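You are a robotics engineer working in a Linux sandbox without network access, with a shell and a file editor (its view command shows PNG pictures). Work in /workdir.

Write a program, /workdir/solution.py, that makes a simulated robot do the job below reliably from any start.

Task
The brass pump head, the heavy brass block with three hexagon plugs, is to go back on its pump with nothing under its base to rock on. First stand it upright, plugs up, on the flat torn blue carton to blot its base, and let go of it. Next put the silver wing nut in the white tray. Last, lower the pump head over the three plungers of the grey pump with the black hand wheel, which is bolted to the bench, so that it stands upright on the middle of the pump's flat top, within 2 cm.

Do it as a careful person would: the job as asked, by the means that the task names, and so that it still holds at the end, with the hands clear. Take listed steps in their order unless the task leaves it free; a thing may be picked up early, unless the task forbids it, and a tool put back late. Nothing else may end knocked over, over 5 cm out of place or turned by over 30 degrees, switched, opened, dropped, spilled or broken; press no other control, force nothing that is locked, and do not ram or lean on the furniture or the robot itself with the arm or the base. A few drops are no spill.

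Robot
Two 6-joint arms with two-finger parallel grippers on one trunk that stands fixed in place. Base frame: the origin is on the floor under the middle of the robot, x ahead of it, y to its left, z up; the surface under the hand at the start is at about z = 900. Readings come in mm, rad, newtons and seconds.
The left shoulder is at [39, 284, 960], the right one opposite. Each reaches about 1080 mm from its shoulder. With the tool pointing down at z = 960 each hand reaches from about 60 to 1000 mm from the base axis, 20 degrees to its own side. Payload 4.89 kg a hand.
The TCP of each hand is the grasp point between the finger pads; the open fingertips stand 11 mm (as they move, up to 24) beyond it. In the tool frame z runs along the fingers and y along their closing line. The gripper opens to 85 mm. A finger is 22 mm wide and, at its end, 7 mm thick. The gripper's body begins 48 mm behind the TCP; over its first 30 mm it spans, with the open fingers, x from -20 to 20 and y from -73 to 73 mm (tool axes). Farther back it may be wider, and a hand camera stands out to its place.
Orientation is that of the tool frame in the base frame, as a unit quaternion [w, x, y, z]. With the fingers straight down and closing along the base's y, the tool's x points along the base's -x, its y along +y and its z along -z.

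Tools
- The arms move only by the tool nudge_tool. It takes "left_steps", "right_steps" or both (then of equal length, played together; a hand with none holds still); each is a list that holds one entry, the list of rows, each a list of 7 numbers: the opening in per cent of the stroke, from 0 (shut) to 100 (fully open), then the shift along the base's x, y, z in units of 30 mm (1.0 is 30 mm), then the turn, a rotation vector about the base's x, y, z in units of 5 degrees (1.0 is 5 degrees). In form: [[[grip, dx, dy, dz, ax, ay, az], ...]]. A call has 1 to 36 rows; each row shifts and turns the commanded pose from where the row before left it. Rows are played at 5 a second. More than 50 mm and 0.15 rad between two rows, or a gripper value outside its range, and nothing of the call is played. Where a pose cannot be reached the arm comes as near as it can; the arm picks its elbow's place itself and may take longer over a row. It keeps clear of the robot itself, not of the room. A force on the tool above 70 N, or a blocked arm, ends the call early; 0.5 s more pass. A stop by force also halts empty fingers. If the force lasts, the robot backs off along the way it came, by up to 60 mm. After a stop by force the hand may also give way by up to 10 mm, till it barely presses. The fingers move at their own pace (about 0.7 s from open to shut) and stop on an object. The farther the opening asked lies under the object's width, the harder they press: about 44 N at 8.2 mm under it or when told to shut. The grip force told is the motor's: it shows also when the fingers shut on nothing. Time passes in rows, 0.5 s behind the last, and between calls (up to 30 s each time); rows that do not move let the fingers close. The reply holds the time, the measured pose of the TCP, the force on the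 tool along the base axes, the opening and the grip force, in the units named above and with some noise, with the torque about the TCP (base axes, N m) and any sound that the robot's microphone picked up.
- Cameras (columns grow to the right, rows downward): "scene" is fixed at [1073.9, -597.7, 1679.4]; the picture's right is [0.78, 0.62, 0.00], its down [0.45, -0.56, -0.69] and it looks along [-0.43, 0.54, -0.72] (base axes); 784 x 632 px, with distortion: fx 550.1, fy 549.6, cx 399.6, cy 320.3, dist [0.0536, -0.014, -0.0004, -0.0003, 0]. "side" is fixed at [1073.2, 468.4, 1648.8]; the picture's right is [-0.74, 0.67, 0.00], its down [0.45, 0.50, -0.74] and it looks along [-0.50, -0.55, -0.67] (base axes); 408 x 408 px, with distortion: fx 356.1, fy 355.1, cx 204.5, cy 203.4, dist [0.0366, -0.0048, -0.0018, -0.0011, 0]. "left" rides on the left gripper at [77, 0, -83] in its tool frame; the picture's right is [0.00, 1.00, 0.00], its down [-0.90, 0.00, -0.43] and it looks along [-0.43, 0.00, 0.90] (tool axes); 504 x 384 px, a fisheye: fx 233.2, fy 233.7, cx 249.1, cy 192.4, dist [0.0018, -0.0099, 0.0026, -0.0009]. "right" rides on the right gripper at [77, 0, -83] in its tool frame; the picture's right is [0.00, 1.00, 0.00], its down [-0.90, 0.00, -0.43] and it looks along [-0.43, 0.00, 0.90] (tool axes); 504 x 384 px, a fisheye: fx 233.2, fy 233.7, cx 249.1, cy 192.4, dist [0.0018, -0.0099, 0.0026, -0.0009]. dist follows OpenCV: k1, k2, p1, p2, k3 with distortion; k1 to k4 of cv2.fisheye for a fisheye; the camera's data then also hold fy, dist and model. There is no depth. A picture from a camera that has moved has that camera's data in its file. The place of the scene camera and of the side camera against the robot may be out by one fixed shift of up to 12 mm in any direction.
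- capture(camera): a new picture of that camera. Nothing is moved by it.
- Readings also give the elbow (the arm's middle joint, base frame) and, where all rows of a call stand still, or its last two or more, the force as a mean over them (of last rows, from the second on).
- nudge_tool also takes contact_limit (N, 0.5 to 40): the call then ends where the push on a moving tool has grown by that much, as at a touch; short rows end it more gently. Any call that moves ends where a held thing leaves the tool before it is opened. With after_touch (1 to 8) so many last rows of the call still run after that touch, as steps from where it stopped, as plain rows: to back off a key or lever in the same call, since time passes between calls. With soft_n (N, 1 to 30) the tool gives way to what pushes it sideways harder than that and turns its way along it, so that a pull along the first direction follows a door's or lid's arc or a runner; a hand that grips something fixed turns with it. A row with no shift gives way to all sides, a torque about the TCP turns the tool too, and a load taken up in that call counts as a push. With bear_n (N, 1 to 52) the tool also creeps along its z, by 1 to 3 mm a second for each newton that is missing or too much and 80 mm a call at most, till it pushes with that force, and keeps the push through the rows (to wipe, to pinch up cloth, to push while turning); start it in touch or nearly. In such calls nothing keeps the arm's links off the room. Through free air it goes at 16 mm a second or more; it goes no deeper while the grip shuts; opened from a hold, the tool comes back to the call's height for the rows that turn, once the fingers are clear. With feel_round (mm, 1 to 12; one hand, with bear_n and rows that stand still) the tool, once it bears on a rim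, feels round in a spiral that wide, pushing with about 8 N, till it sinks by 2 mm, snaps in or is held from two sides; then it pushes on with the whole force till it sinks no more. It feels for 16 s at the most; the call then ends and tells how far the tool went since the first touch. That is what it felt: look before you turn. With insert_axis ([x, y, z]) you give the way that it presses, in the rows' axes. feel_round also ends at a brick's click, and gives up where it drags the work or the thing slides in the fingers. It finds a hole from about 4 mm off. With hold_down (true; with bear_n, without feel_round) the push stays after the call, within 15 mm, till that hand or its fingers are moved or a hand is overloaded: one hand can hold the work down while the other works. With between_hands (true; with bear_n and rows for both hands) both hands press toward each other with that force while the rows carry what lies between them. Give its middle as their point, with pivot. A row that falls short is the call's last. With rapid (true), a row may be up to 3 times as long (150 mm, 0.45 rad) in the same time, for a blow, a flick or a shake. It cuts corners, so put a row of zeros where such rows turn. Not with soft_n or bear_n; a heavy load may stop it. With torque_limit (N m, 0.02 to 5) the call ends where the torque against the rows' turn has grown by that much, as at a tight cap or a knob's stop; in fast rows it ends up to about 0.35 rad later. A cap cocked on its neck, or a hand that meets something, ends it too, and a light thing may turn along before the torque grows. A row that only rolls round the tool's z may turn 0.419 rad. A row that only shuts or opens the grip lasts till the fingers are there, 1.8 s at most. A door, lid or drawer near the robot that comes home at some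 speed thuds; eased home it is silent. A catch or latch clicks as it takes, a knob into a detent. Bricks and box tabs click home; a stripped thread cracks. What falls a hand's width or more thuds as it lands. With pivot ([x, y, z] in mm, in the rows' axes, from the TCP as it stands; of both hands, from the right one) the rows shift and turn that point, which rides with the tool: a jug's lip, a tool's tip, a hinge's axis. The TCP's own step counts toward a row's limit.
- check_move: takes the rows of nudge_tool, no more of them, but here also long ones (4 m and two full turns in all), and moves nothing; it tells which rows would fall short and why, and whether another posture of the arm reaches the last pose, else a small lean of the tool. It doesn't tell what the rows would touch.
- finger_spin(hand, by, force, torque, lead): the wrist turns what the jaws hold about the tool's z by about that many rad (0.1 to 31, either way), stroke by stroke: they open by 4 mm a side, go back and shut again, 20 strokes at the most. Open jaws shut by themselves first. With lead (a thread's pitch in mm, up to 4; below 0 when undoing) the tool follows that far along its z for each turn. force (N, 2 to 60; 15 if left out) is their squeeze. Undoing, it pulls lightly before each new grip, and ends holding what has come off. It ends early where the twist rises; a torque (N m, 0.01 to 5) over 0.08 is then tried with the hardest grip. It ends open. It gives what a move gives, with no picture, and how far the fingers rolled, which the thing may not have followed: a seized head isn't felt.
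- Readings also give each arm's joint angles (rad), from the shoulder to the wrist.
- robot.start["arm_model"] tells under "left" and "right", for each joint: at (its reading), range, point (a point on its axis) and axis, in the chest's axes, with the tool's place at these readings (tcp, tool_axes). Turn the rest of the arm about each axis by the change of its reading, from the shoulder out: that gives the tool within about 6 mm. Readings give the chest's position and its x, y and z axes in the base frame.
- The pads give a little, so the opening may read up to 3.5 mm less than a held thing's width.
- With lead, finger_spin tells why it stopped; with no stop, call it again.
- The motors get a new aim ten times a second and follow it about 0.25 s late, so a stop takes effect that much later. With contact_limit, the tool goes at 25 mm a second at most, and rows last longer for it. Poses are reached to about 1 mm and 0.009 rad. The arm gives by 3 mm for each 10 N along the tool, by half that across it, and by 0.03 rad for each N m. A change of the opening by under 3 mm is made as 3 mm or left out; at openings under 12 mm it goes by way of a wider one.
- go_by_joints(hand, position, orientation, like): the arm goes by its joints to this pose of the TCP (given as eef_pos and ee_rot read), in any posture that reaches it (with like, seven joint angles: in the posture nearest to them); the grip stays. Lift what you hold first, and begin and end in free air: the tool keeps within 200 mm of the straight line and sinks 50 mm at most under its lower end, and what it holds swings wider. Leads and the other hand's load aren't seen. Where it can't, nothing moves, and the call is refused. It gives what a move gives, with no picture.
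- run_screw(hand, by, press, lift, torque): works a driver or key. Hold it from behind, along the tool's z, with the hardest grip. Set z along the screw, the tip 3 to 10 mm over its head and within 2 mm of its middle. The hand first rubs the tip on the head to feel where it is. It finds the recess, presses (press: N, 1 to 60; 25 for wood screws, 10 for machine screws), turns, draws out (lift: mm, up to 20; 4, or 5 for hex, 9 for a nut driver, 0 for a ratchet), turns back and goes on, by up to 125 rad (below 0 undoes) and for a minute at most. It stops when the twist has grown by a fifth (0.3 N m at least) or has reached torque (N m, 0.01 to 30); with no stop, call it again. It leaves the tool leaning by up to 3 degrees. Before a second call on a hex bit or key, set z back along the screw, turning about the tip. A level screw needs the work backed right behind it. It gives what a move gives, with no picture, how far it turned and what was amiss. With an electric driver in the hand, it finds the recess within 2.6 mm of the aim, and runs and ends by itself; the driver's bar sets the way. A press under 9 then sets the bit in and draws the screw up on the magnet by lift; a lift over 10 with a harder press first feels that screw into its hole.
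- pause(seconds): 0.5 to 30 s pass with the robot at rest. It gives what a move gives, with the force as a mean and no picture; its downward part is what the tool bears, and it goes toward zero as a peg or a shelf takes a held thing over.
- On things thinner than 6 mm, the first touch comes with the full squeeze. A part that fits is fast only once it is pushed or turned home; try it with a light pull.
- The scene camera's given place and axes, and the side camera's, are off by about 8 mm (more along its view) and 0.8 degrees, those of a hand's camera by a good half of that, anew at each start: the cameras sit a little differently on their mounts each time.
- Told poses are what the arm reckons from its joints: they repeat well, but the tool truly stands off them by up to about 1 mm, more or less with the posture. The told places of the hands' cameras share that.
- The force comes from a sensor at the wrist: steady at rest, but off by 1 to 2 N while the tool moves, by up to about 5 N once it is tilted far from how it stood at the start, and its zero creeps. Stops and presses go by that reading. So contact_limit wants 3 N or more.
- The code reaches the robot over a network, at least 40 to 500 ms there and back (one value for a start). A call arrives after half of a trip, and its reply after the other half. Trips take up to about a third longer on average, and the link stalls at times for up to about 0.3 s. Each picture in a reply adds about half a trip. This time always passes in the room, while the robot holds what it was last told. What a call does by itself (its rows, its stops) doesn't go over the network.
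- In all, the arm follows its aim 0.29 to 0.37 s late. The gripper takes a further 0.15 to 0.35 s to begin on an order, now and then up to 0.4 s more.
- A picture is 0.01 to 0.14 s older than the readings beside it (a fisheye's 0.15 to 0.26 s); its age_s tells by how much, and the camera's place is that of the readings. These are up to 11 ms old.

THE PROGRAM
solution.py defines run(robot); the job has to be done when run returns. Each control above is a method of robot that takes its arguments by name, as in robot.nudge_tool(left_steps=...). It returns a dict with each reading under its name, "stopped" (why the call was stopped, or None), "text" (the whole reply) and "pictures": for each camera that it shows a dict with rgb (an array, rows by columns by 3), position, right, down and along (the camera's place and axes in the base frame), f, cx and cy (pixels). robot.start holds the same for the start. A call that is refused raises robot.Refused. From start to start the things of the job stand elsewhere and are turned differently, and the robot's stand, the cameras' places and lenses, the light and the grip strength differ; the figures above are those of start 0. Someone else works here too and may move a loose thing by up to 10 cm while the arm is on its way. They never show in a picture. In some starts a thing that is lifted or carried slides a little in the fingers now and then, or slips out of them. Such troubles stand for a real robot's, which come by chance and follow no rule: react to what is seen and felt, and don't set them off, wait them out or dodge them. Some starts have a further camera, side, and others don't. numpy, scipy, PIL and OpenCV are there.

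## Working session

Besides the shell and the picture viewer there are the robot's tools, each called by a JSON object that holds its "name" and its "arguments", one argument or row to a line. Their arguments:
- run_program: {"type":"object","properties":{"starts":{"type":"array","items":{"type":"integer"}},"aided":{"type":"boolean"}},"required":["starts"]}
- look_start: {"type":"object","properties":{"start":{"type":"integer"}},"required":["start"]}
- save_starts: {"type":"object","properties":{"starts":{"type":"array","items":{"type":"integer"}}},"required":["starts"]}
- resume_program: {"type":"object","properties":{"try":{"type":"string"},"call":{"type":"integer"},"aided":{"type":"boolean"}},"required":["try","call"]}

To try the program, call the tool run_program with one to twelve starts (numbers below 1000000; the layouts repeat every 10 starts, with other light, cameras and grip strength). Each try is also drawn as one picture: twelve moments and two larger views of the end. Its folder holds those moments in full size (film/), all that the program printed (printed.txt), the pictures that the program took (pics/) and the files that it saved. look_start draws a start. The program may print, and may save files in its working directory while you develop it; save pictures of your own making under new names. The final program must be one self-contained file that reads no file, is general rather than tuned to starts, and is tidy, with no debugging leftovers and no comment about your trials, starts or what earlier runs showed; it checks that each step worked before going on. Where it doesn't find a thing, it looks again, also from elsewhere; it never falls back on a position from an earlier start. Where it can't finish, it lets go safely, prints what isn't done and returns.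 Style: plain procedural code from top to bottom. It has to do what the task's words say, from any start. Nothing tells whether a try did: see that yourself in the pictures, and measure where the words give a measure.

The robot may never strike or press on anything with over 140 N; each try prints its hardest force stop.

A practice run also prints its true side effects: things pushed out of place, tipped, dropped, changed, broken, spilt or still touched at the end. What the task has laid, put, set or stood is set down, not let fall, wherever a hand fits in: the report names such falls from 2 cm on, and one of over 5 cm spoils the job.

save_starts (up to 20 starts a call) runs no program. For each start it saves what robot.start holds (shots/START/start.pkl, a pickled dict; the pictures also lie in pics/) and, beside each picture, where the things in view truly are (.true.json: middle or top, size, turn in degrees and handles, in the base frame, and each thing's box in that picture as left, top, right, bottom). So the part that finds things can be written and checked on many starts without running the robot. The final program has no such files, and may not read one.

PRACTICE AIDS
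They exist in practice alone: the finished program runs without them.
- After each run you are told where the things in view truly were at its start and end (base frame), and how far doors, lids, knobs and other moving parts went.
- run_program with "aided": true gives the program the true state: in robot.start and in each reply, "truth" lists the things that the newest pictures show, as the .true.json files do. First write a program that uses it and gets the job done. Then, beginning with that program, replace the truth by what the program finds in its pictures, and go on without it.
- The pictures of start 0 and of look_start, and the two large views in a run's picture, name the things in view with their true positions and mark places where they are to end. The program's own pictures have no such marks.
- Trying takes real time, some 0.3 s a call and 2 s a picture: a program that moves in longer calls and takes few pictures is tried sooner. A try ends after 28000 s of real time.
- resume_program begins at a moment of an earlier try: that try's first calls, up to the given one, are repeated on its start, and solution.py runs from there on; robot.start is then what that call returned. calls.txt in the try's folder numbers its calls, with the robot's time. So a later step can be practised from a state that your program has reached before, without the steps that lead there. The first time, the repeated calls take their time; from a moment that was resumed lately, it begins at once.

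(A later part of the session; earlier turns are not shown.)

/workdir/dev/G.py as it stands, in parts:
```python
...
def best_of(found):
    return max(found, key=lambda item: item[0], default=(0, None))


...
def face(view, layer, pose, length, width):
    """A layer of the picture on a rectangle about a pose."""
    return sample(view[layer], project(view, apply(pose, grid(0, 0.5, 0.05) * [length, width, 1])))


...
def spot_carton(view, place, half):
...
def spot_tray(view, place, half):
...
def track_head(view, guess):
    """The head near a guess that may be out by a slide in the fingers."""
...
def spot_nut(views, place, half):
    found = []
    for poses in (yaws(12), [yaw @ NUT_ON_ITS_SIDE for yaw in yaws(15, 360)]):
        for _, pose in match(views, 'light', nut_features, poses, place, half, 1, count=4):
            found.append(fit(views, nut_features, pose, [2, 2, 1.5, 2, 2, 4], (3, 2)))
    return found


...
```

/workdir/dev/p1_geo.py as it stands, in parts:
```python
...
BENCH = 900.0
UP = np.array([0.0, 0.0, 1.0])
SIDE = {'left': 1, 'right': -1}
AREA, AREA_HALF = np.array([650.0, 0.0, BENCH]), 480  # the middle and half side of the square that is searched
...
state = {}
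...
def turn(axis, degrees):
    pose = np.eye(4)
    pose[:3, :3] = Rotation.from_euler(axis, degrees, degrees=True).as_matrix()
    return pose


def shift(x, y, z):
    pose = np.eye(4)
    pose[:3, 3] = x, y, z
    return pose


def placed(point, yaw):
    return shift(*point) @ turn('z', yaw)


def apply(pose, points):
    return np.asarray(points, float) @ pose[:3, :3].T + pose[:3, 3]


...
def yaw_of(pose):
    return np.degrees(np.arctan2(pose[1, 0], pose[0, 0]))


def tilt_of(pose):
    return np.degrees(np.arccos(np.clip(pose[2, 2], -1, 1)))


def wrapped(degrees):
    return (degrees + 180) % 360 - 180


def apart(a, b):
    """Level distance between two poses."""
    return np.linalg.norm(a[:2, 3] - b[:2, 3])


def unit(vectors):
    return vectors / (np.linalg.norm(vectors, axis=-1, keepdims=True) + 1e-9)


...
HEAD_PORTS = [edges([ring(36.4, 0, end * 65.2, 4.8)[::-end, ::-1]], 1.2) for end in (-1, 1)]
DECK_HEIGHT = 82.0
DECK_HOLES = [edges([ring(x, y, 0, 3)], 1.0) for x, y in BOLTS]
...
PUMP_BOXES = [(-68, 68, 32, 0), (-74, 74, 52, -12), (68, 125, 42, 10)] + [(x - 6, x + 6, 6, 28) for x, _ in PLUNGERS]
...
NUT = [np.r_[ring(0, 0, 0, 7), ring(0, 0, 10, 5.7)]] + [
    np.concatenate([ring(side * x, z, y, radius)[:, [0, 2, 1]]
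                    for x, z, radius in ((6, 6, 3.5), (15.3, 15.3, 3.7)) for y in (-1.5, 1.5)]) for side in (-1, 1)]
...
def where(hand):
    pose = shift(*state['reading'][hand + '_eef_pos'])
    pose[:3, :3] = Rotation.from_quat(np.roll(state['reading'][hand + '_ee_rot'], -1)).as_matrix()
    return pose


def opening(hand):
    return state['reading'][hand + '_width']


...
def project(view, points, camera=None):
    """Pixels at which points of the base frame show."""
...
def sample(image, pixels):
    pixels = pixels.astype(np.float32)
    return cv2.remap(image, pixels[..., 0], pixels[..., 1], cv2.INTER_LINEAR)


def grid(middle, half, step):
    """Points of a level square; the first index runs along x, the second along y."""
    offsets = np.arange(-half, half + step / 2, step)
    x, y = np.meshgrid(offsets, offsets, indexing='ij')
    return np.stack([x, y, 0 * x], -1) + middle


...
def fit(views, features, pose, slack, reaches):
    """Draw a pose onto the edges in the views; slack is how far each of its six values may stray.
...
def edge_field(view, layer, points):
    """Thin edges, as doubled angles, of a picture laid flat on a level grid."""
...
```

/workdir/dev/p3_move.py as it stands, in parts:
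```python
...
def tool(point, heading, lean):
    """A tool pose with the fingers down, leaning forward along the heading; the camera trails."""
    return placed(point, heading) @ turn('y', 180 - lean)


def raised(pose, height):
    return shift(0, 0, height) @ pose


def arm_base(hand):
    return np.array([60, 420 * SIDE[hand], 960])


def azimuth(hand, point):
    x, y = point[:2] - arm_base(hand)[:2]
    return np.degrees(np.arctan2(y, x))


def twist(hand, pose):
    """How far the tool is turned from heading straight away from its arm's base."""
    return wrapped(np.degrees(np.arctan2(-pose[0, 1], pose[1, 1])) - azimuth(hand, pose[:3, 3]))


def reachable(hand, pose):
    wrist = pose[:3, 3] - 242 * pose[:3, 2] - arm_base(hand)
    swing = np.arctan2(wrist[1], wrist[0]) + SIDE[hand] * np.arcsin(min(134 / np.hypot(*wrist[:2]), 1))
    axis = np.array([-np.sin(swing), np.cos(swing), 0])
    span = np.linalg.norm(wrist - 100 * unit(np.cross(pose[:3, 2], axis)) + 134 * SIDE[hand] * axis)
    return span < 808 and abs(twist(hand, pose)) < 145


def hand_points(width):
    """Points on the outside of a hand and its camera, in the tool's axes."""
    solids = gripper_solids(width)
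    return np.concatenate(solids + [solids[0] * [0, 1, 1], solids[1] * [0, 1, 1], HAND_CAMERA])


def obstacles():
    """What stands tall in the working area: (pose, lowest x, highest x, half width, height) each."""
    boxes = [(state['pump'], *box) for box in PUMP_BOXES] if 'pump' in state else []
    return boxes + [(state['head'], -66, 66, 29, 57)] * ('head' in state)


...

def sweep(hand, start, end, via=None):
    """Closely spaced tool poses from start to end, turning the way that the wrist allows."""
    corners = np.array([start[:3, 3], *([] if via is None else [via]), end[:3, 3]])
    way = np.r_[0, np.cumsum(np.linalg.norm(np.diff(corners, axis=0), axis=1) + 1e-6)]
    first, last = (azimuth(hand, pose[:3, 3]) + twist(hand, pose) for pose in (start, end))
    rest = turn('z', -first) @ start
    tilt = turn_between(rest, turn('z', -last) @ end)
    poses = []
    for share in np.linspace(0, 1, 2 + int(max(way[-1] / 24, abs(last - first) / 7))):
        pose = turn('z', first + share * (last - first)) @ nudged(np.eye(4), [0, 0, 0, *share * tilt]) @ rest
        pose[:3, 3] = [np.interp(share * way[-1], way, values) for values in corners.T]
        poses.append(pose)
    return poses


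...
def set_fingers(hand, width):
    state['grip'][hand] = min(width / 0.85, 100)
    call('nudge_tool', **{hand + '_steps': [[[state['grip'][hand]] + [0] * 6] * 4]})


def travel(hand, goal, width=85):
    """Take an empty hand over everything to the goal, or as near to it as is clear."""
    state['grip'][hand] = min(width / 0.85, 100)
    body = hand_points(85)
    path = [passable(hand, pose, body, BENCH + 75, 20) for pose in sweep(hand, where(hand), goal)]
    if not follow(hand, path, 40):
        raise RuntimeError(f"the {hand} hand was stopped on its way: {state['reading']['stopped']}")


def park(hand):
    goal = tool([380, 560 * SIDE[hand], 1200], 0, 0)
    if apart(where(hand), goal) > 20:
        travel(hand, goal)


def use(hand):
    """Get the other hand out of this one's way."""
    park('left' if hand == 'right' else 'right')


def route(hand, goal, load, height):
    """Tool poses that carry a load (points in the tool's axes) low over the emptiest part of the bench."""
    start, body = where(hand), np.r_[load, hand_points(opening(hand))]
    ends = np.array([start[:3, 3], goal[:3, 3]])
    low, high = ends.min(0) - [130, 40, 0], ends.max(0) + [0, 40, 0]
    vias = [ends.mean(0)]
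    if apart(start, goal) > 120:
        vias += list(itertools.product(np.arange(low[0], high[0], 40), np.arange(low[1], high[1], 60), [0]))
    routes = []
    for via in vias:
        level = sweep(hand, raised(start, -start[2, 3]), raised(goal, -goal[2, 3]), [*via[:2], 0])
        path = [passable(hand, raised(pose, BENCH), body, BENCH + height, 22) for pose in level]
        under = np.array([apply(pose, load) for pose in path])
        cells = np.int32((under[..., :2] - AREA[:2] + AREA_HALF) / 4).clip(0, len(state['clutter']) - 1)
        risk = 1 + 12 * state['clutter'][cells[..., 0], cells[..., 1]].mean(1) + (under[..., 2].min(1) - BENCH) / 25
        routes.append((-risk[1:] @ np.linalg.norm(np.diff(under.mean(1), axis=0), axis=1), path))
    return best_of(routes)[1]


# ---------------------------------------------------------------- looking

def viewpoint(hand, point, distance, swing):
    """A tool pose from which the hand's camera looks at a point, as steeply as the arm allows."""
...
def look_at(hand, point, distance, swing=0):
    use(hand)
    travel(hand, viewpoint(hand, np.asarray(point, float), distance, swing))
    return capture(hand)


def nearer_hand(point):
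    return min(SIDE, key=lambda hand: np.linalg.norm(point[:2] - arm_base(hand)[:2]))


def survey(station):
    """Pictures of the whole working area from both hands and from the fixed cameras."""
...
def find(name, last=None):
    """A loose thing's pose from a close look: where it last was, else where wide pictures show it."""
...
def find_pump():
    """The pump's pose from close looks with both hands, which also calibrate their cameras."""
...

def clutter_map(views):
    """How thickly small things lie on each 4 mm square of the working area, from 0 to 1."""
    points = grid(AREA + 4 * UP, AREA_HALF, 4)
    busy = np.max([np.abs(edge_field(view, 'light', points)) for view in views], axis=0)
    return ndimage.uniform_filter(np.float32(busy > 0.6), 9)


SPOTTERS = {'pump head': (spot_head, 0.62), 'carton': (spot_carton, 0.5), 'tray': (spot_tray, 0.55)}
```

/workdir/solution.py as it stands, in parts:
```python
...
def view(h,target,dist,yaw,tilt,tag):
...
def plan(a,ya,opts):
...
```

```bash
cd /workdir; python3 - <<'E'
s=open('/workdir/dev/p3_move.py').read()
a=s.index("def obstacles():");b=s.index("def sweep(")
s=s[:a]+'''def gaps(points):
    """For the pump's parts and the standing head: how far points are beside each and under its top."""
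    boxes = [(state['pump'], *box) for box in PUMP_BOXES] if 'pump' in state else []
    for pose, first, last, half, top in boxes + ([(state['head'], -66, 66, 29, 57)] if 'head' in state else []):
        x, y, z = apply(np.linalg.inv(pose), points).T
        yield np.hypot(x - np.clip(x, first, last), y - np.clip(y, -half, half)), top - z


def passable(hand, pose, body, height, margin):
    """The pose, raised till the body's points clear the bench and what stands on it, and drawn into reach."""
    for _ in range(40):
        points = apply(pose, body)
        rises = [under + margin - 2.5 * np.maximum(beside - margin - 2, 0) for beside, under in gaps(points)]
        clear = raised(pose, max(0, np.max([BENCH + height - points[:, 2], *rises])))
        if reachable(hand, clear):
            break
        pose = shift(*6 * unit((arm_base(hand) - pose[:3, 3]) * [1, 1, 0])) @ pose
    return clear


'''+s[b:]
s=s.replace("""    body = hand_points(85)
    path = [passable(hand, pose, body, BENCH + 75, 20)""","""    body = np.r_[hand_points(85), hand_points(0)]
    path = [passable(hand, pose, body, 75, 20)""")
a=s.index("def route(");b=s.index("# ---------------------------------------------------------------- looking")
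s=s[:a]+'''def detour(start, end, radius):
    """The corner of the two-legged way that takes a load of this radius over the least clutter."""
    risk = 1 + 15 * ndimage.uniform_filter(state['clutter'], radius // 2)

    def cost(via):
        points = np.r_[np.linspace(start, via, 20), np.linspace(via, end, 20)]
        cells = np.int32((points[1:] - AREA[:2] + AREA_HALF) / 4).clip(0, len(risk) - 1)
        return risk[cells[:, 0], cells[:, 1]] @ np.linalg.norm(np.diff(points, axis=0), axis=1)

    low, high = np.minimum(start, end) - [120, 40], np.maximum(start, end) + [0, 40]
    return min([(start + end) / 2, *itertools.product(*map(np.arange, low, high, (25, 25)))], key=cost)


def route(hand, goal, load, height, margin):
    """Tool poses that carry a load (points in the tool's axes) low over the bench to above the goal."""
    start, body = where(hand), np.r_[load, hand_points(opening(hand))]
    via = detour(start[:2, 3], goal[:2, 3], int(np.ptp(load, axis=0).max() / 4 + 25))
    ends = [raised(pose, BENCH - pose[2, 3]) for pose in (start, goal)]
    return [passable(hand, pose, body, height, margin) for pose in sweep(hand, *ends, [*via, BENCH])]


'''+s[b:]
a=s.index("def clutter_map(")
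s=s[:a]+'''def clutter_map(views):
    """For each 4 mm square of the working area: 0 where it is bare, 1 at small things, 2 at the pump."""
    points = grid(AREA + 4 * UP, AREA_HALF, 4)
    busy = np.max([np.abs(edge_field(view, 'light', points)) for view in views], axis=0) > 0.7
    pump = np.min([beside for beside, _ in gaps(points.reshape(-1, 3))], axis=0).reshape(busy.shape) < 15
    return np.float32(np.maximum(busy, 2 * pump))


def newcomers(before, after):
    """Places on the bench where something small has turned up between two surveys, best first."""
    points, found = grid(AREA + 8 * UP, AREA_HALF, 2), []
    for views in zip(before, after):
        flats = [sample(view['light'], project(view, points)) for view in views]
        old, new = (cv2.GaussianBlur(flat, (0, 0), 1) - cv2.GaussianBlur(flat, (0, 0), 4) for flat in flats)
        seen = sample(views[1]['valid'], project(views[1], points)) > 0.99
        gain = cv2.GaussianBlur(((new - old) ** 2 - old ** 2) * seen, (0, 0), 5)
        peaks = (gain == ndimage.maximum_filter(gain, 25)) & (gain > 3e-4)
        found += zip(np.minimum(gain[peaks], 0.004) ** 0.5 * (1 + (views[0]['name'] in SIDE)), points[peaks])
    places = []
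    for _, place in sorted(found, key=lambda item: -item[0] - sum(
            gain for gain, other in found if np.linalg.norm(other - item[1]) < 35)):
        if all(np.linalg.norm(place - other) > 35 for other in places):
            places.append(place)
    return places


def level_at(place):
    """The height of what a small thing would lie on at a place."""
    for pose, length, width, height in ((state['pump'], 70, 34, 0), (state['tray'], 52, 37, 4),
                                        (state['carton'], 62, 38, 1)):
        if np.all(np.abs(apply(np.linalg.inv(pose), place)[:2]) < [length, width]):
            return pose[2, 3] + height
    return BENCH


def look_for_nut(place, half):
    """The nut's pose, or None, from three close looks at a place."""
    place = np.array([*place[:2], level_at(place)])
    views = [look_at(nearer_hand(place), place, 170, swing) for swing in (-55, 0, 55)]
    score, pose = best_of(spot_nut(views, place, half))
    return pose if score > 0.56 else None


def find_nut(last, before):
    """The nut's pose: on the pump, else where the bench has changed, else around its last place."""
    nut = look_for_nut(state['pump'][:3, 3], 66) if apart(last, state['pump']) < 90 else None
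    if nut is None:
        around = [last[:3, 3] + [x, y, 0] for x, y in itertools.product((0, -110, 110), repeat=2)]
        for place, half in [(place, 28) for place in newcomers(before, survey(0))[:4]] + [(place, 65) for place in around]:
            nut = look_for_nut(place, half)
            if nut is not None:
                break
    return nut


SPOTTERS = {'pump head': (spot_head, 0.62), 'carton': (spot_carton, 0.5), 'tray': (spot_tray, 0.55)}
'''
open('/workdir/dev/p3_move.py','w').write(s)
s=open('/workdir/dev/p1_geo.py').read()
s=s.replace("DECK_HEIGHT = 82.0","HEAD_BASE = np.array(list(itertools.product(np.linspace(-66, 66, 7), (-29, 0, 29), [0])))\nDECK_HEIGHT = 82.0")
open('/workdir/dev/p1_geo.py','w').write(s)
E
cat > dev/p4_job.py <<'E'


# ---------------------------------------------------------------- handling the head
# state['head'] is its pose while it stands; state['held'] is its pose in the tool's axes while it is held.

def strain(hand, grip, head):
    """How awkward it is to take or leave the head at a pose with a grip (the tool in the head's axes)."""
    pose = head @ grip
    if not (reachable(hand, pose) and reachable(hand, raised(pose, 55))):
        return np.inf
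    for beside, under in itertools.islice(gaps(apply(pose, hand_points(62))), len(PUMP_BOXES)):
        if np.any((beside < 8) & (under > 0) & (apart(head, state['pump']) > 20)):
            return np.inf
    return abs(twist(hand, pose)) / 10


def plan_head(head, targets):
    """The easiest (cost, hand, grip, target) for moving the head to one of the (cost, pose) targets."""
    plans = [(np.inf, None, None, None)]
    for hand, heading, lean in itertools.product(SIDE, (0, 180), range(0, 50, 5)):
        grip = tool([0, 0, 53], heading, lean)
        taking = strain(hand, grip, head) + abs(lean - 10)
        if taking < np.inf:
            plans += [(taking + cost + strain(hand, grip, target), hand, grip, target) for cost, target in targets]
    return min(plans, key=lambda plan: plan[0])


def deck_targets():
    return [(0, state['pump']), (60, state['pump'] @ turn('z', 180))]


def carton_targets():
    """Ways to stand the head along the carton, each with the cost of taking it on to the pump."""
    targets = [(askew, state['carton'] @ turn('z', askew + end)) for askew in (0, -15, 15) for end in (0, 180)]
    return [(abs(askew) + min(plan_head(pose, deck_targets())[0], 200), pose) for askew, pose in targets]


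def held_head(hand):
    return where(hand) @ state['held']


def still_held(hand):
    """Whether the head is still in the fingers; if so, measure how it lies in them now."""
    if opening(hand) > 12:
        state['view'] = capture(hand)
    if opening(hand) <= 12:
        print('The pump head slipped out of the fingers.')
        state['head'] = placed([*held_head(hand)[:2, 3], level_at(held_head(hand)[:3, 3])], yaw_of(held_head(hand)))
        del state['held']
        return False
    score, head = track_head(state['view'], held_head(hand))
    if score > 0.55:
        state['held'] = np.linalg.inv(where(hand)) @ head
    return True


def steer_head(hand, poses, step, **limits):
    """Take the held head through poses; true if it is still held at the end."""
    free = follow(hand, [pose @ np.linalg.inv(state['held']) for pose in poses], step, **limits)
    if not still_held(hand):
        return False
    if not free and not limits:
        raise RuntimeError('the pump head met something on its way')
    return True


def hover_over_head(hand, grip):
    """Look at the standing head from just above the grip; true if it is there."""
    score, head = track_head(capture(hand), state['head'])
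    if score > 0.62:
        state['head'] = head
    return score > 0.62


def pick_head(hand, grip):
    """Take the head by its middle tower and lift it; true if it is held."""
    use(hand)
    travel(hand, raised(state['head'] @ grip, 55), 62)
    if not hover_over_head(hand, grip):
        return False
    grasp = state['head'] @ grip
    if follow(hand, [raised(grasp, 50)]) and follow(hand, [grasp], 5, contact_limit=12):
        set_fingers(hand, 0)
        score, head = track_head(capture(hand), state['head'])
        if score > 0.55 and 20 < opening(hand) < 30:
            state['held'] = np.linalg.inv(where(hand)) @ head
            del state['head']
            return steer_head(hand, [head @ shift(0, 0, 32)], 8)
        set_fingers(hand, 62)
    follow(hand, [raised(grasp, 55)], 12)
    return False


def carry_head(hand, target):
    """Carry the head to just above a target, checking the grip on the way; true if it is still held."""
    held = state['held']
    path = [pose @ held for pose in route(hand, target @ np.linalg.inv(held), apply(held, HEAD_BASE), 42, 20)]
    legs = np.array_split(path, len(path) // 9 + 1)
    return all(steer_head(hand, leg, 25) for leg in legs)


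def lower_head(hand, target):
    """Line the head up over the target and lower it till it bears; true if it is still held."""
    follow(hand, [raised(target, held_head(hand)[2, 3] - target[2, 3]) @ np.linalg.inv(state['held'])], 8)
    return steer_head(hand, [raised(target, -16)], 2, contact_limit=10)


def release_head(hand):
    """Open, rise, and look; true if the head stands where it was left."""
    state['head'] = held_head(hand)
    del state['held']
    set_fingers(hand, 62)
    follow(hand, [raised(where(hand), 55)], 12)
    state['view'] = capture(hand)
    score, head = track_head(state['view'], state['head'])
    if score > 0.6:
        state['head'] = head
    return score > 0.6


def put_head_back(hand, origin):
    if carry_head(hand, origin) and lower_head(hand, origin):
        release_head(hand)


def take_head(targets):
    """Find the head and plan its move: (hand, grip, target)."""
    state['head'] = find('pump head', state.get('head'))
    cost, *plan = plan_head(state['head'], targets)
    if cost == np.inf:
        raise RuntimeError('no grip on the pump head is in reach of both places')
    return plan


# ---------------------------------------------------------------- the three steps

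def glimpse_carton(hand, target):
    """Hold the head beside the carton to see where that lies now; true if it was seen."""
    sides = [target @ shift(0, side, 0) for side in (-85, 85)]
    for stop in sorted(sides, key=lambda pose: apart(pose, held_head(hand)) + pose[0, 3]):
        if not carry_head(hand, stop):
            return False
        score, carton = best_of(spot_carton(state['view'], target[:3, 3], 130))
        if score > 0.5:
            state['carton'] = carton
            return True
    return False


def stands_on_carton():
    """Whether the head is upright at the carton's height, with the blue hidden under it."""
    head = state['head']
    showing = np.mean(face(state['view'], 'blue', head, 182, 108) > 0.3) * 182 * 108
    return 7 < head[2, 3] - BENCH < 24 and tilt_of(head) < 10 and showing < 1500


def blot_head():
    state['carton'] = find('carton')
    for _ in range(8):
        hand, grip, target = take_head(carton_targets())
        origin = state['head']
        if not pick_head(hand, grip):
            continue
        seen = glimpse_carton(hand, target)
        if 'held' not in state:
            continue
        grip = np.linalg.inv(state['held'])
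        cost, target = min(((cost + strain(hand, grip, pose) + abs(wrapped(yaw_of(pose) - yaw_of(target))), pose)
                            for cost, pose in carton_targets()), key=lambda item: item[0])
        if not seen or cost == np.inf:
            put_head_back(hand, origin)
            state['carton'] = find('carton', state['carton'])
        elif carry_head(hand, target) and lower_head(hand, target) and release_head(hand) and stands_on_carton():
            return
    raise RuntimeError('the pump head would not stay on the carton')


def plan_nut(nut):
    """The easiest grasp of the nut, across its hub or over its wing tips: (hand, grasp, width, lean)."""
    floor = apply(nut, np.concatenate(NUT))[:, 2].min()
    plans = []
    for hand, heading, lean in itertools.product(SIDE, range(0, 360, 45), range(0, 45, 10)):
        cost, width, middle = {0: (0, 30, 8), 90: (20, 50, 14)}.get(heading % 180, (45, 44, 10))
        tips = [*apply(nut, [0, 0, middle])[:2], floor + 2.5 + 11 * np.sin(np.radians(lean))]
        grasp = tool(tips, yaw_of(nut) + heading, lean) @ shift(0, 0, -23.5)
        points = apply(grasp, np.r_[hand_points(width), hand_points(width - 16)])
        if (reachable(hand, grasp) and reachable(hand, raised(grasp, 50))
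                and not any(np.any((beside < 3) & (under > 0)) for beside, under in gaps(points))):
            over_tray = tray_pose(hand, lean)
            cost += 2 * lean + abs(twist(hand, grasp)) / 10 + 100 * (not reachable(hand, over_tray))
            plans.append((-cost - abs(180 - tilt_of(over_tray) - lean), (hand, grasp, width, lean)))
    if not plans:
        raise RuntimeError('the wing nut lies out of the fingers\' reach')
    return best_of(plans)[1]


def tray_pose(hand, lean):
    """The tool with its fingertips 40 mm over the tray's middle, leaning no more than it has to."""
    middle = state['tray'][:3, 3] + 40 * UP
    poses = [tool(middle, azimuth(hand, middle), angle) @ shift(0, 0, -23.5) for angle in range(lean, 55, 5)]
    return next((pose for pose in poses if reachable(hand, raised(pose, 15))), poses[-1])


def move_nut(nut):
    """Try to take the nut to the tray; gives whether it was set down, and where it was last."""
    hand, grasp, width, lean = plan_nut(nut)
    use(hand)
    travel(hand, raised(grasp, 45), width)
    if follow(hand, [raised(grasp, 30)], 15) and follow(hand, [grasp], 3, contact_limit=5) or where(hand)[2, 3] < grasp[2, 3] + 3:
        set_fingers(hand, 0)
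    held = np.linalg.inv(grasp) @ nut
    load = apply(held, np.concatenate(NUT))
    going = follow(hand, [raised(grasp, 30)], 8) and 2 < opening(hand) < width - 5
    for _ in range(4):
        going = going and follow(hand, route(hand, tray_pose(hand, lean), load, 34, 10), 25) and opening(hand) > 2
        if not going:
            print('The wing nut is not in the fingers.')
            return False, where(hand) @ held
        aimed = state['tray']
        score, tray = best_of(spot_tray(capture(hand), aimed[:3, 3], 130))
        if score < 0.6:
            follow(hand, [passable(hand, viewpoint(hand, aimed[:3, 3], 230, 0), load, 60, 20)], 20)
            score, tray = best_of(spot_tray(capture(hand), aimed[:3, 3], 150))
        elif apart(tray, aimed) < 8:
            break
        if score > 0.55:
            state['tray'] = tray
    follow(hand, [raised(where(hand), -45)], 2, contact_limit=5)
    set_down, last = opening(hand) > 2, where(hand) @ held
    set_fingers(hand, opening(hand) + 12)
    follow(hand, [raised(where(hand), 45)], 12)
    return set_down, last


def in_tray(nut):
    return np.all(np.abs(apply(np.linalg.inv(state['tray']) @ nut, [0, 0, 8])) < [50, 35, 20])


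def put_nut_away():
    state['tray'] = find('tray')
    before = survey(0)
    nut = find_nut(state['pump'], before)
    for _ in range(8):
        if nut is None:
            raise RuntimeError('the wing nut was not found')
        if in_tray(nut):
            return
        set_down, last = move_nut(nut)
        state['tray'] = find('tray', state['tray'])
        nut = look_for_nut(last[:3, 3], 25) if set_down else None
        if nut is None:
            nut = find_nut(last, before)
    raise RuntimeError('the wing nut would not stay in the fingers')


def sight_deck(hand, grip, target):
    """The target as this hand sees it in the posture in which it will bring the head."""
    use(hand)
    travel(hand, raised(target @ grip, 55))
    score, deck = fit([capture(hand)], pump_features, target, [3, 3, 2, 0.1, 0.1, 1], (5, 3, 2))
    return placed(deck[:3, 3], yaw_of(deck)) if score > 0.45 and apart(deck, target) < 5 else target


def seated(head, deck, lean):
    return apart(head, deck) < 4.5 and head[2, 3] - deck[2, 3] < 3 and tilt_of(head) < lean


def lower_onto_plungers(hand, deck):
    """Lower the head till it sits flat on the deck, trying again a little aside if it catches."""
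    for x, y in ((0, 0), (0, 0), (2, 0), (-2, 0), (0, 2), (0, -2)):
        if not lower_head(hand, deck @ shift(x, y, 0)):
            return False
        head = held_head(hand)
        if seated(head, deck, 3):
            return True
        print(f'The pump head caught {head[2, 3] - deck[2, 3]:.0f} mm above the deck.')
        if not steer_head(hand, [raised(head, 10)], 5):
            return False
    return False


def seat_head():
    for _ in range(8):
        hand, grip, target = take_head(deck_targets())
        origin = state['head']
        deck = sight_deck(hand, grip, target) if apart(origin, target) > 110 else target
        if pick_head(hand, grip) and carry_head(hand, deck) and lower_onto_plungers(hand, deck):
            if release_head(hand) and seated(state['head'], deck, 2.5):
                return
        elif 'held' in state and steer_head(hand, [raised(held_head(hand), 30)], 8):
            put_head_back(hand, origin if apart(origin, target) > 110 else state['carton'])
    raise RuntimeError('the pump head would not seat on the pump')


def let_go():
    """Set down whatever a hand still holds, open it and rise."""
    for hand in SIDE:
        if state['grip'][hand] == 0 and opening(hand) > 2:
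            follow(hand, [raised(where(hand), -160)], 5, contact_limit=8)
            set_fingers(hand, opening(hand) + 25)
            follow(hand, [raised(where(hand), 60)], 12)


def run(robot):
    state.clear()
    state.update({'robot': robot, 'reading': robot.start, 'mount': {}, 'bench colour': {},
                  'grip': dict.fromkeys(SIDE, 100)})
    steps = [('blotting the pump head on the carton', blot_head),
             ('putting the wing nut in the tray', put_nut_away),
             ('seating the pump head on the pump', seat_head)]
    try:
        survey(0)
        state['pump'] = find_pump()
        state['clutter'] = clutter_map(state['survey'][:2])
        while steps:
            steps[0][1]()
            print('Done:', steps.pop(0)[0])
    except (RuntimeError, robot.Refused) as trouble:
        print(f'Stopped, as {trouble}. Not done:', '; '.join(name for name, _ in steps))
        let_go()
    for hand in SIDE:
        park(hand)
E
cat > dev/tail.py <<'E'


# ================= development log (not part of the final program) =================
import time as _time, pickle as _pickle, traceback as _tb
_LOG=[];_VIEWS=[]
np.set_printoptions(precision=1,suppress=True,linewidth=200)
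def _fmt(x):
    if isinstance(x,np.ndarray) and x.shape==(4,4): return f'<{x[0,3]:.1f} {x[1,3]:.1f} {x[2,3]:.1f} y{yaw_of(x):.1f} t{tilt_of(x):.1f}>'
    if isinstance(x,np.ndarray): return str(x) if x.size<8 else f'arr{x.shape}'
    if isinstance(x,dict): return 'view#%s'%x.get('n')
    if isinstance(x,(list,tuple)): return '('+', '.join(_fmt(y) for y in x[:5])+')'
    if isinstance(x,(float,np.floating)): return f'{x:.2f}'
    return str(x)
def _log(s): _LOG.append(f"{state['reading']['time']:6.1f} {s}")
def _wrap(name,args=True):
    f=globals()[name]
    def g(*a,**k):
        t=_time.process_time();r=f(*a,**k)
        q=sorted(r,key=lambda i:-i[0])[:3] if name.startswith('spot_') else r
        _log(f"{name}{_fmt(a) if args else ''} -> {_fmt(q)} [{_time.process_time()-t:.1f}]");return r
    globals()[name]=g
for _n in 'spot_pump spot_carton spot_tray spot_head spot_nut track_head sight_pump find pick_head carry_head lower_head release_head take_head plan_nut move_nut sight_deck seated stands_on_carton detour look_for_nut in_tray'.split(): _wrap(_n)
for _n in 'calibrate newcomers'.split(): _wrap(_n,False)
SPOTTERS={k:(globals()[f.__name__],s) for k,(f,s) in SPOTTERS.items()}
_cap=capture;_call=call;_follow=follow;_LAST={}
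def capture(name):
    v=_cap(name);v['n']=len(_VIEWS);r=state['reading']
    _VIEWS.append(dict(cam=name,tag='',pic=r['pictures'][name],truth=r.get('truth',[]),read={k:x for k,x in r.items() if k not in('pictures','truth','text')},mount=dict(state['mount'])))
    for t in r.get('truth',[]):
        if t['name'] in('brass pump head','wing nut','torn carton','white sorting tray') and _LAST.get(t['name'])!=t:
            _LAST[t['name']]=t;_log(f"   TRUE {t['name']} {t['centre']} y{t['yaw']} t{t['tilt']}")
    return v
def follow(hand,poses,*a,**k):
    r=_follow(hand,poses,*a,**k);e=np.linalg.norm(where(hand)[:3,3]-poses[-1][:3,3]);R=state['reading']
    if not r or e>2.5: _log(f"   follow {hand} {_fmt(where(hand))} off {e:.1f} w {opening(hand)} F {R[hand+'_contact_force']} {R['stopped']}")
    return r
_run=run
def run(robot):
    try: _run(robot)
    except Exception: print(_tb.format_exc())
    finally:
        _log('mount '+str(state['mount'])+' cpu %.0f'%_time.process_time())
        open('log.txt','w').write('\n'.join(_LOG)+'\n')
        _pickle.dump(dict(views=_VIEWS,state={k:state.get(k) for k in('pump','tray','carton','clutter','mount','bench colour')}),open('views.pkl','wb'))
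E
cat > dev/mk.sh <<'E'
cd /workdir; cat dev/p[1-9]_*.py > dev/G.py
case "$1" in dev) cat dev/G.py dev/tail.py $2 > solution.py;; final) cp dev/G.py solution.py;; esac
E
sh dev/mk.sh dev; python3 -c "import solution"; wc -l dev/G.py
```

```text
1092 dev/G.py
```

{"name": "run_program", "arguments": {
  "starts": [0],
  "aided": true
}}

```text
start 0: the program crashed; ended at 6 s after 3 calls; force stops 0; side effects: none; picture: runs/009_start0/film.png
truly, at the start (base frame, mm): brass pump head middle [550.0, 150.0, 924.0], turned -90.0 degrees; torn carton middle [860.0, -331.0, 908.0], turned -4.0 degrees; wing nut middle [799.0, 107.0, 992.0], turned -90.0 degrees; white sorting tray middle [425.0, -48.0, 909.0], turned -169.0 degrees; pump deck top [790.0, 160.0, 982.0], turned -90.0 degrees; valve plug middle [550.0, 180.0, 951.0], turned -90.0 degrees; valve plug middle [550.0, 150.0, 951.0], turned -90.0 degrees; water seal middle [680.0, -281.0, 902.0], turned 10.0 degrees; valve plug middle [550.0, 120.0, 951.0], turned -90.0 degrees; scuffed brass spacer middle [701.0, -250.0, 904.0], turned -70.0 degrees; water seal middle [699.0, -292.0, 902.0], turned -50.0 degrees; large o-ring middle [669.0, -136.0, 901.0], turned 20.0 degrees; oil seal middle [720.0, -223.0, 902.0], turned -90.0 degrees; clean brass spacer middle [728.0, -277.0, 904.0], turned -12.0 degrees; water seal middle [725.0, -303.0, 902.0], turned -90.0 degrees; large o-ring middle [677.0, -113.0, 902.0], turned -70.0 degrees
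truly, at the end (base frame, mm): brass pump head middle [550.0, 150.0, 924.0], turned -90.0 degrees; torn carton middle [860.0, -331.0, 908.0], turned -4.0 degrees; wing nut middle [799.0, 107.0, 992.0], turned -90.0 degrees; white sorting tray middle [425.0, -48.0, 909.0], turned -169.0 degrees; pump deck top [790.0, 160.0, 982.0], turned -90.0 degrees; valve plug middle [550.0, 180.0, 951.0], turned -90.0 degrees; valve plug middle [550.0, 150.0, 951.0], turned -90.0 degrees; left pump plunger middle [790.0, 190.0, 987.0], slid to -0.0 (shut -4.0, open 4.0); worn oil seal middle [790.0, 190.0, 984.0], turned -90.0 degrees; middle pump plunger middle [790.0, 160.0, 991.0], slid to 3.5 (shut -4.0, open 4.0); valve plug middle [550.0, 120.0, 951.0], turned -90.0 degrees; worn oil seal middle [790.0, 160.0, 984.0], turned -40.0 degrees; worn oil seal middle [790.0, 130.0, 984.0], turned 10.0 degrees; right pump plunger middle [790.0, 130.0, 984.0], slid to -3.5 (shut -4.0, open 4.0); pump hand wheel middle [790.0, 246.0, 948.0], turned to 0.0 degrees (shut 0.0, open 360.0); scuffed brass spacer middle [701.0, -250.0, 904.0], turned -70.0 degrees
truly, parts that move: left pump plunger slides from -4 (shut) to 4 (open) mm: -0 at the start, -0 to -0 on the way, -0 at the end; middle pump plunger slides from -4 (shut) to 4 (open) mm: 3.5 at the start, 3.5 to 3.5 on the way, 3.5 at the end; right pump plunger slides from -4 (shut) to 4 (open) mm: -3.5 at the start, -3.5 to -3.5 on the way, -3.5 at the end; pump hand wheel turns from 0 (shut) to 360 (open) degrees: 0 at the start, 0 to 0 on the way, 0 at the end
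Traceback (most recent call last):
  File "solution.py", line 1131, in run
    try: _run(robot)
         ~~~~^^^^^^^
  File "solution.py", line 1082, in run
    survey(0)
    ~~~~~~^^^
  File "solution.py", line 661, in survey
    state['survey'] = [capture(name) for name in [*SIDE, *fixed_cameras]]
                       ~~~~~~~^^^^^^
  File "solution.py", line 1119, in capture
    v=_cap(name);v['n']=len(_VIEWS);r=state['reading']
  File "solution.py", line 216, in capture
    for solid in gripper_solids(opening(name)):
                                ~~~~~~~^^^^^^
  File "solution.py", line 165, in opening
    return state['reading'][hand + '_width']
           ~~~~~~~~~~~~~~~~^^^^^^^^^^^^^^^^^
KeyError: 'left_width'

Traceback (most recent call last):
  File "solution.py", line 1134, in run
    _log('mount '+str(state['mount'])+' cpu %.0f'%_time.process_time())
    ~~~~^^^^^^^^^^^^^^^^^^^^^^^^^^^^^^^^^^^^^^^^^^^^^^^^^^^^^^^^^^^^^^^
  File "solution.py", line 1106, in _log
    def _log(s): _LOG.append(f"{state['reading']['time']:6.1f} {s}")
                                ~~~~~~~~~~~~~~~~^^^^^^^^
KeyError: 'time'
```

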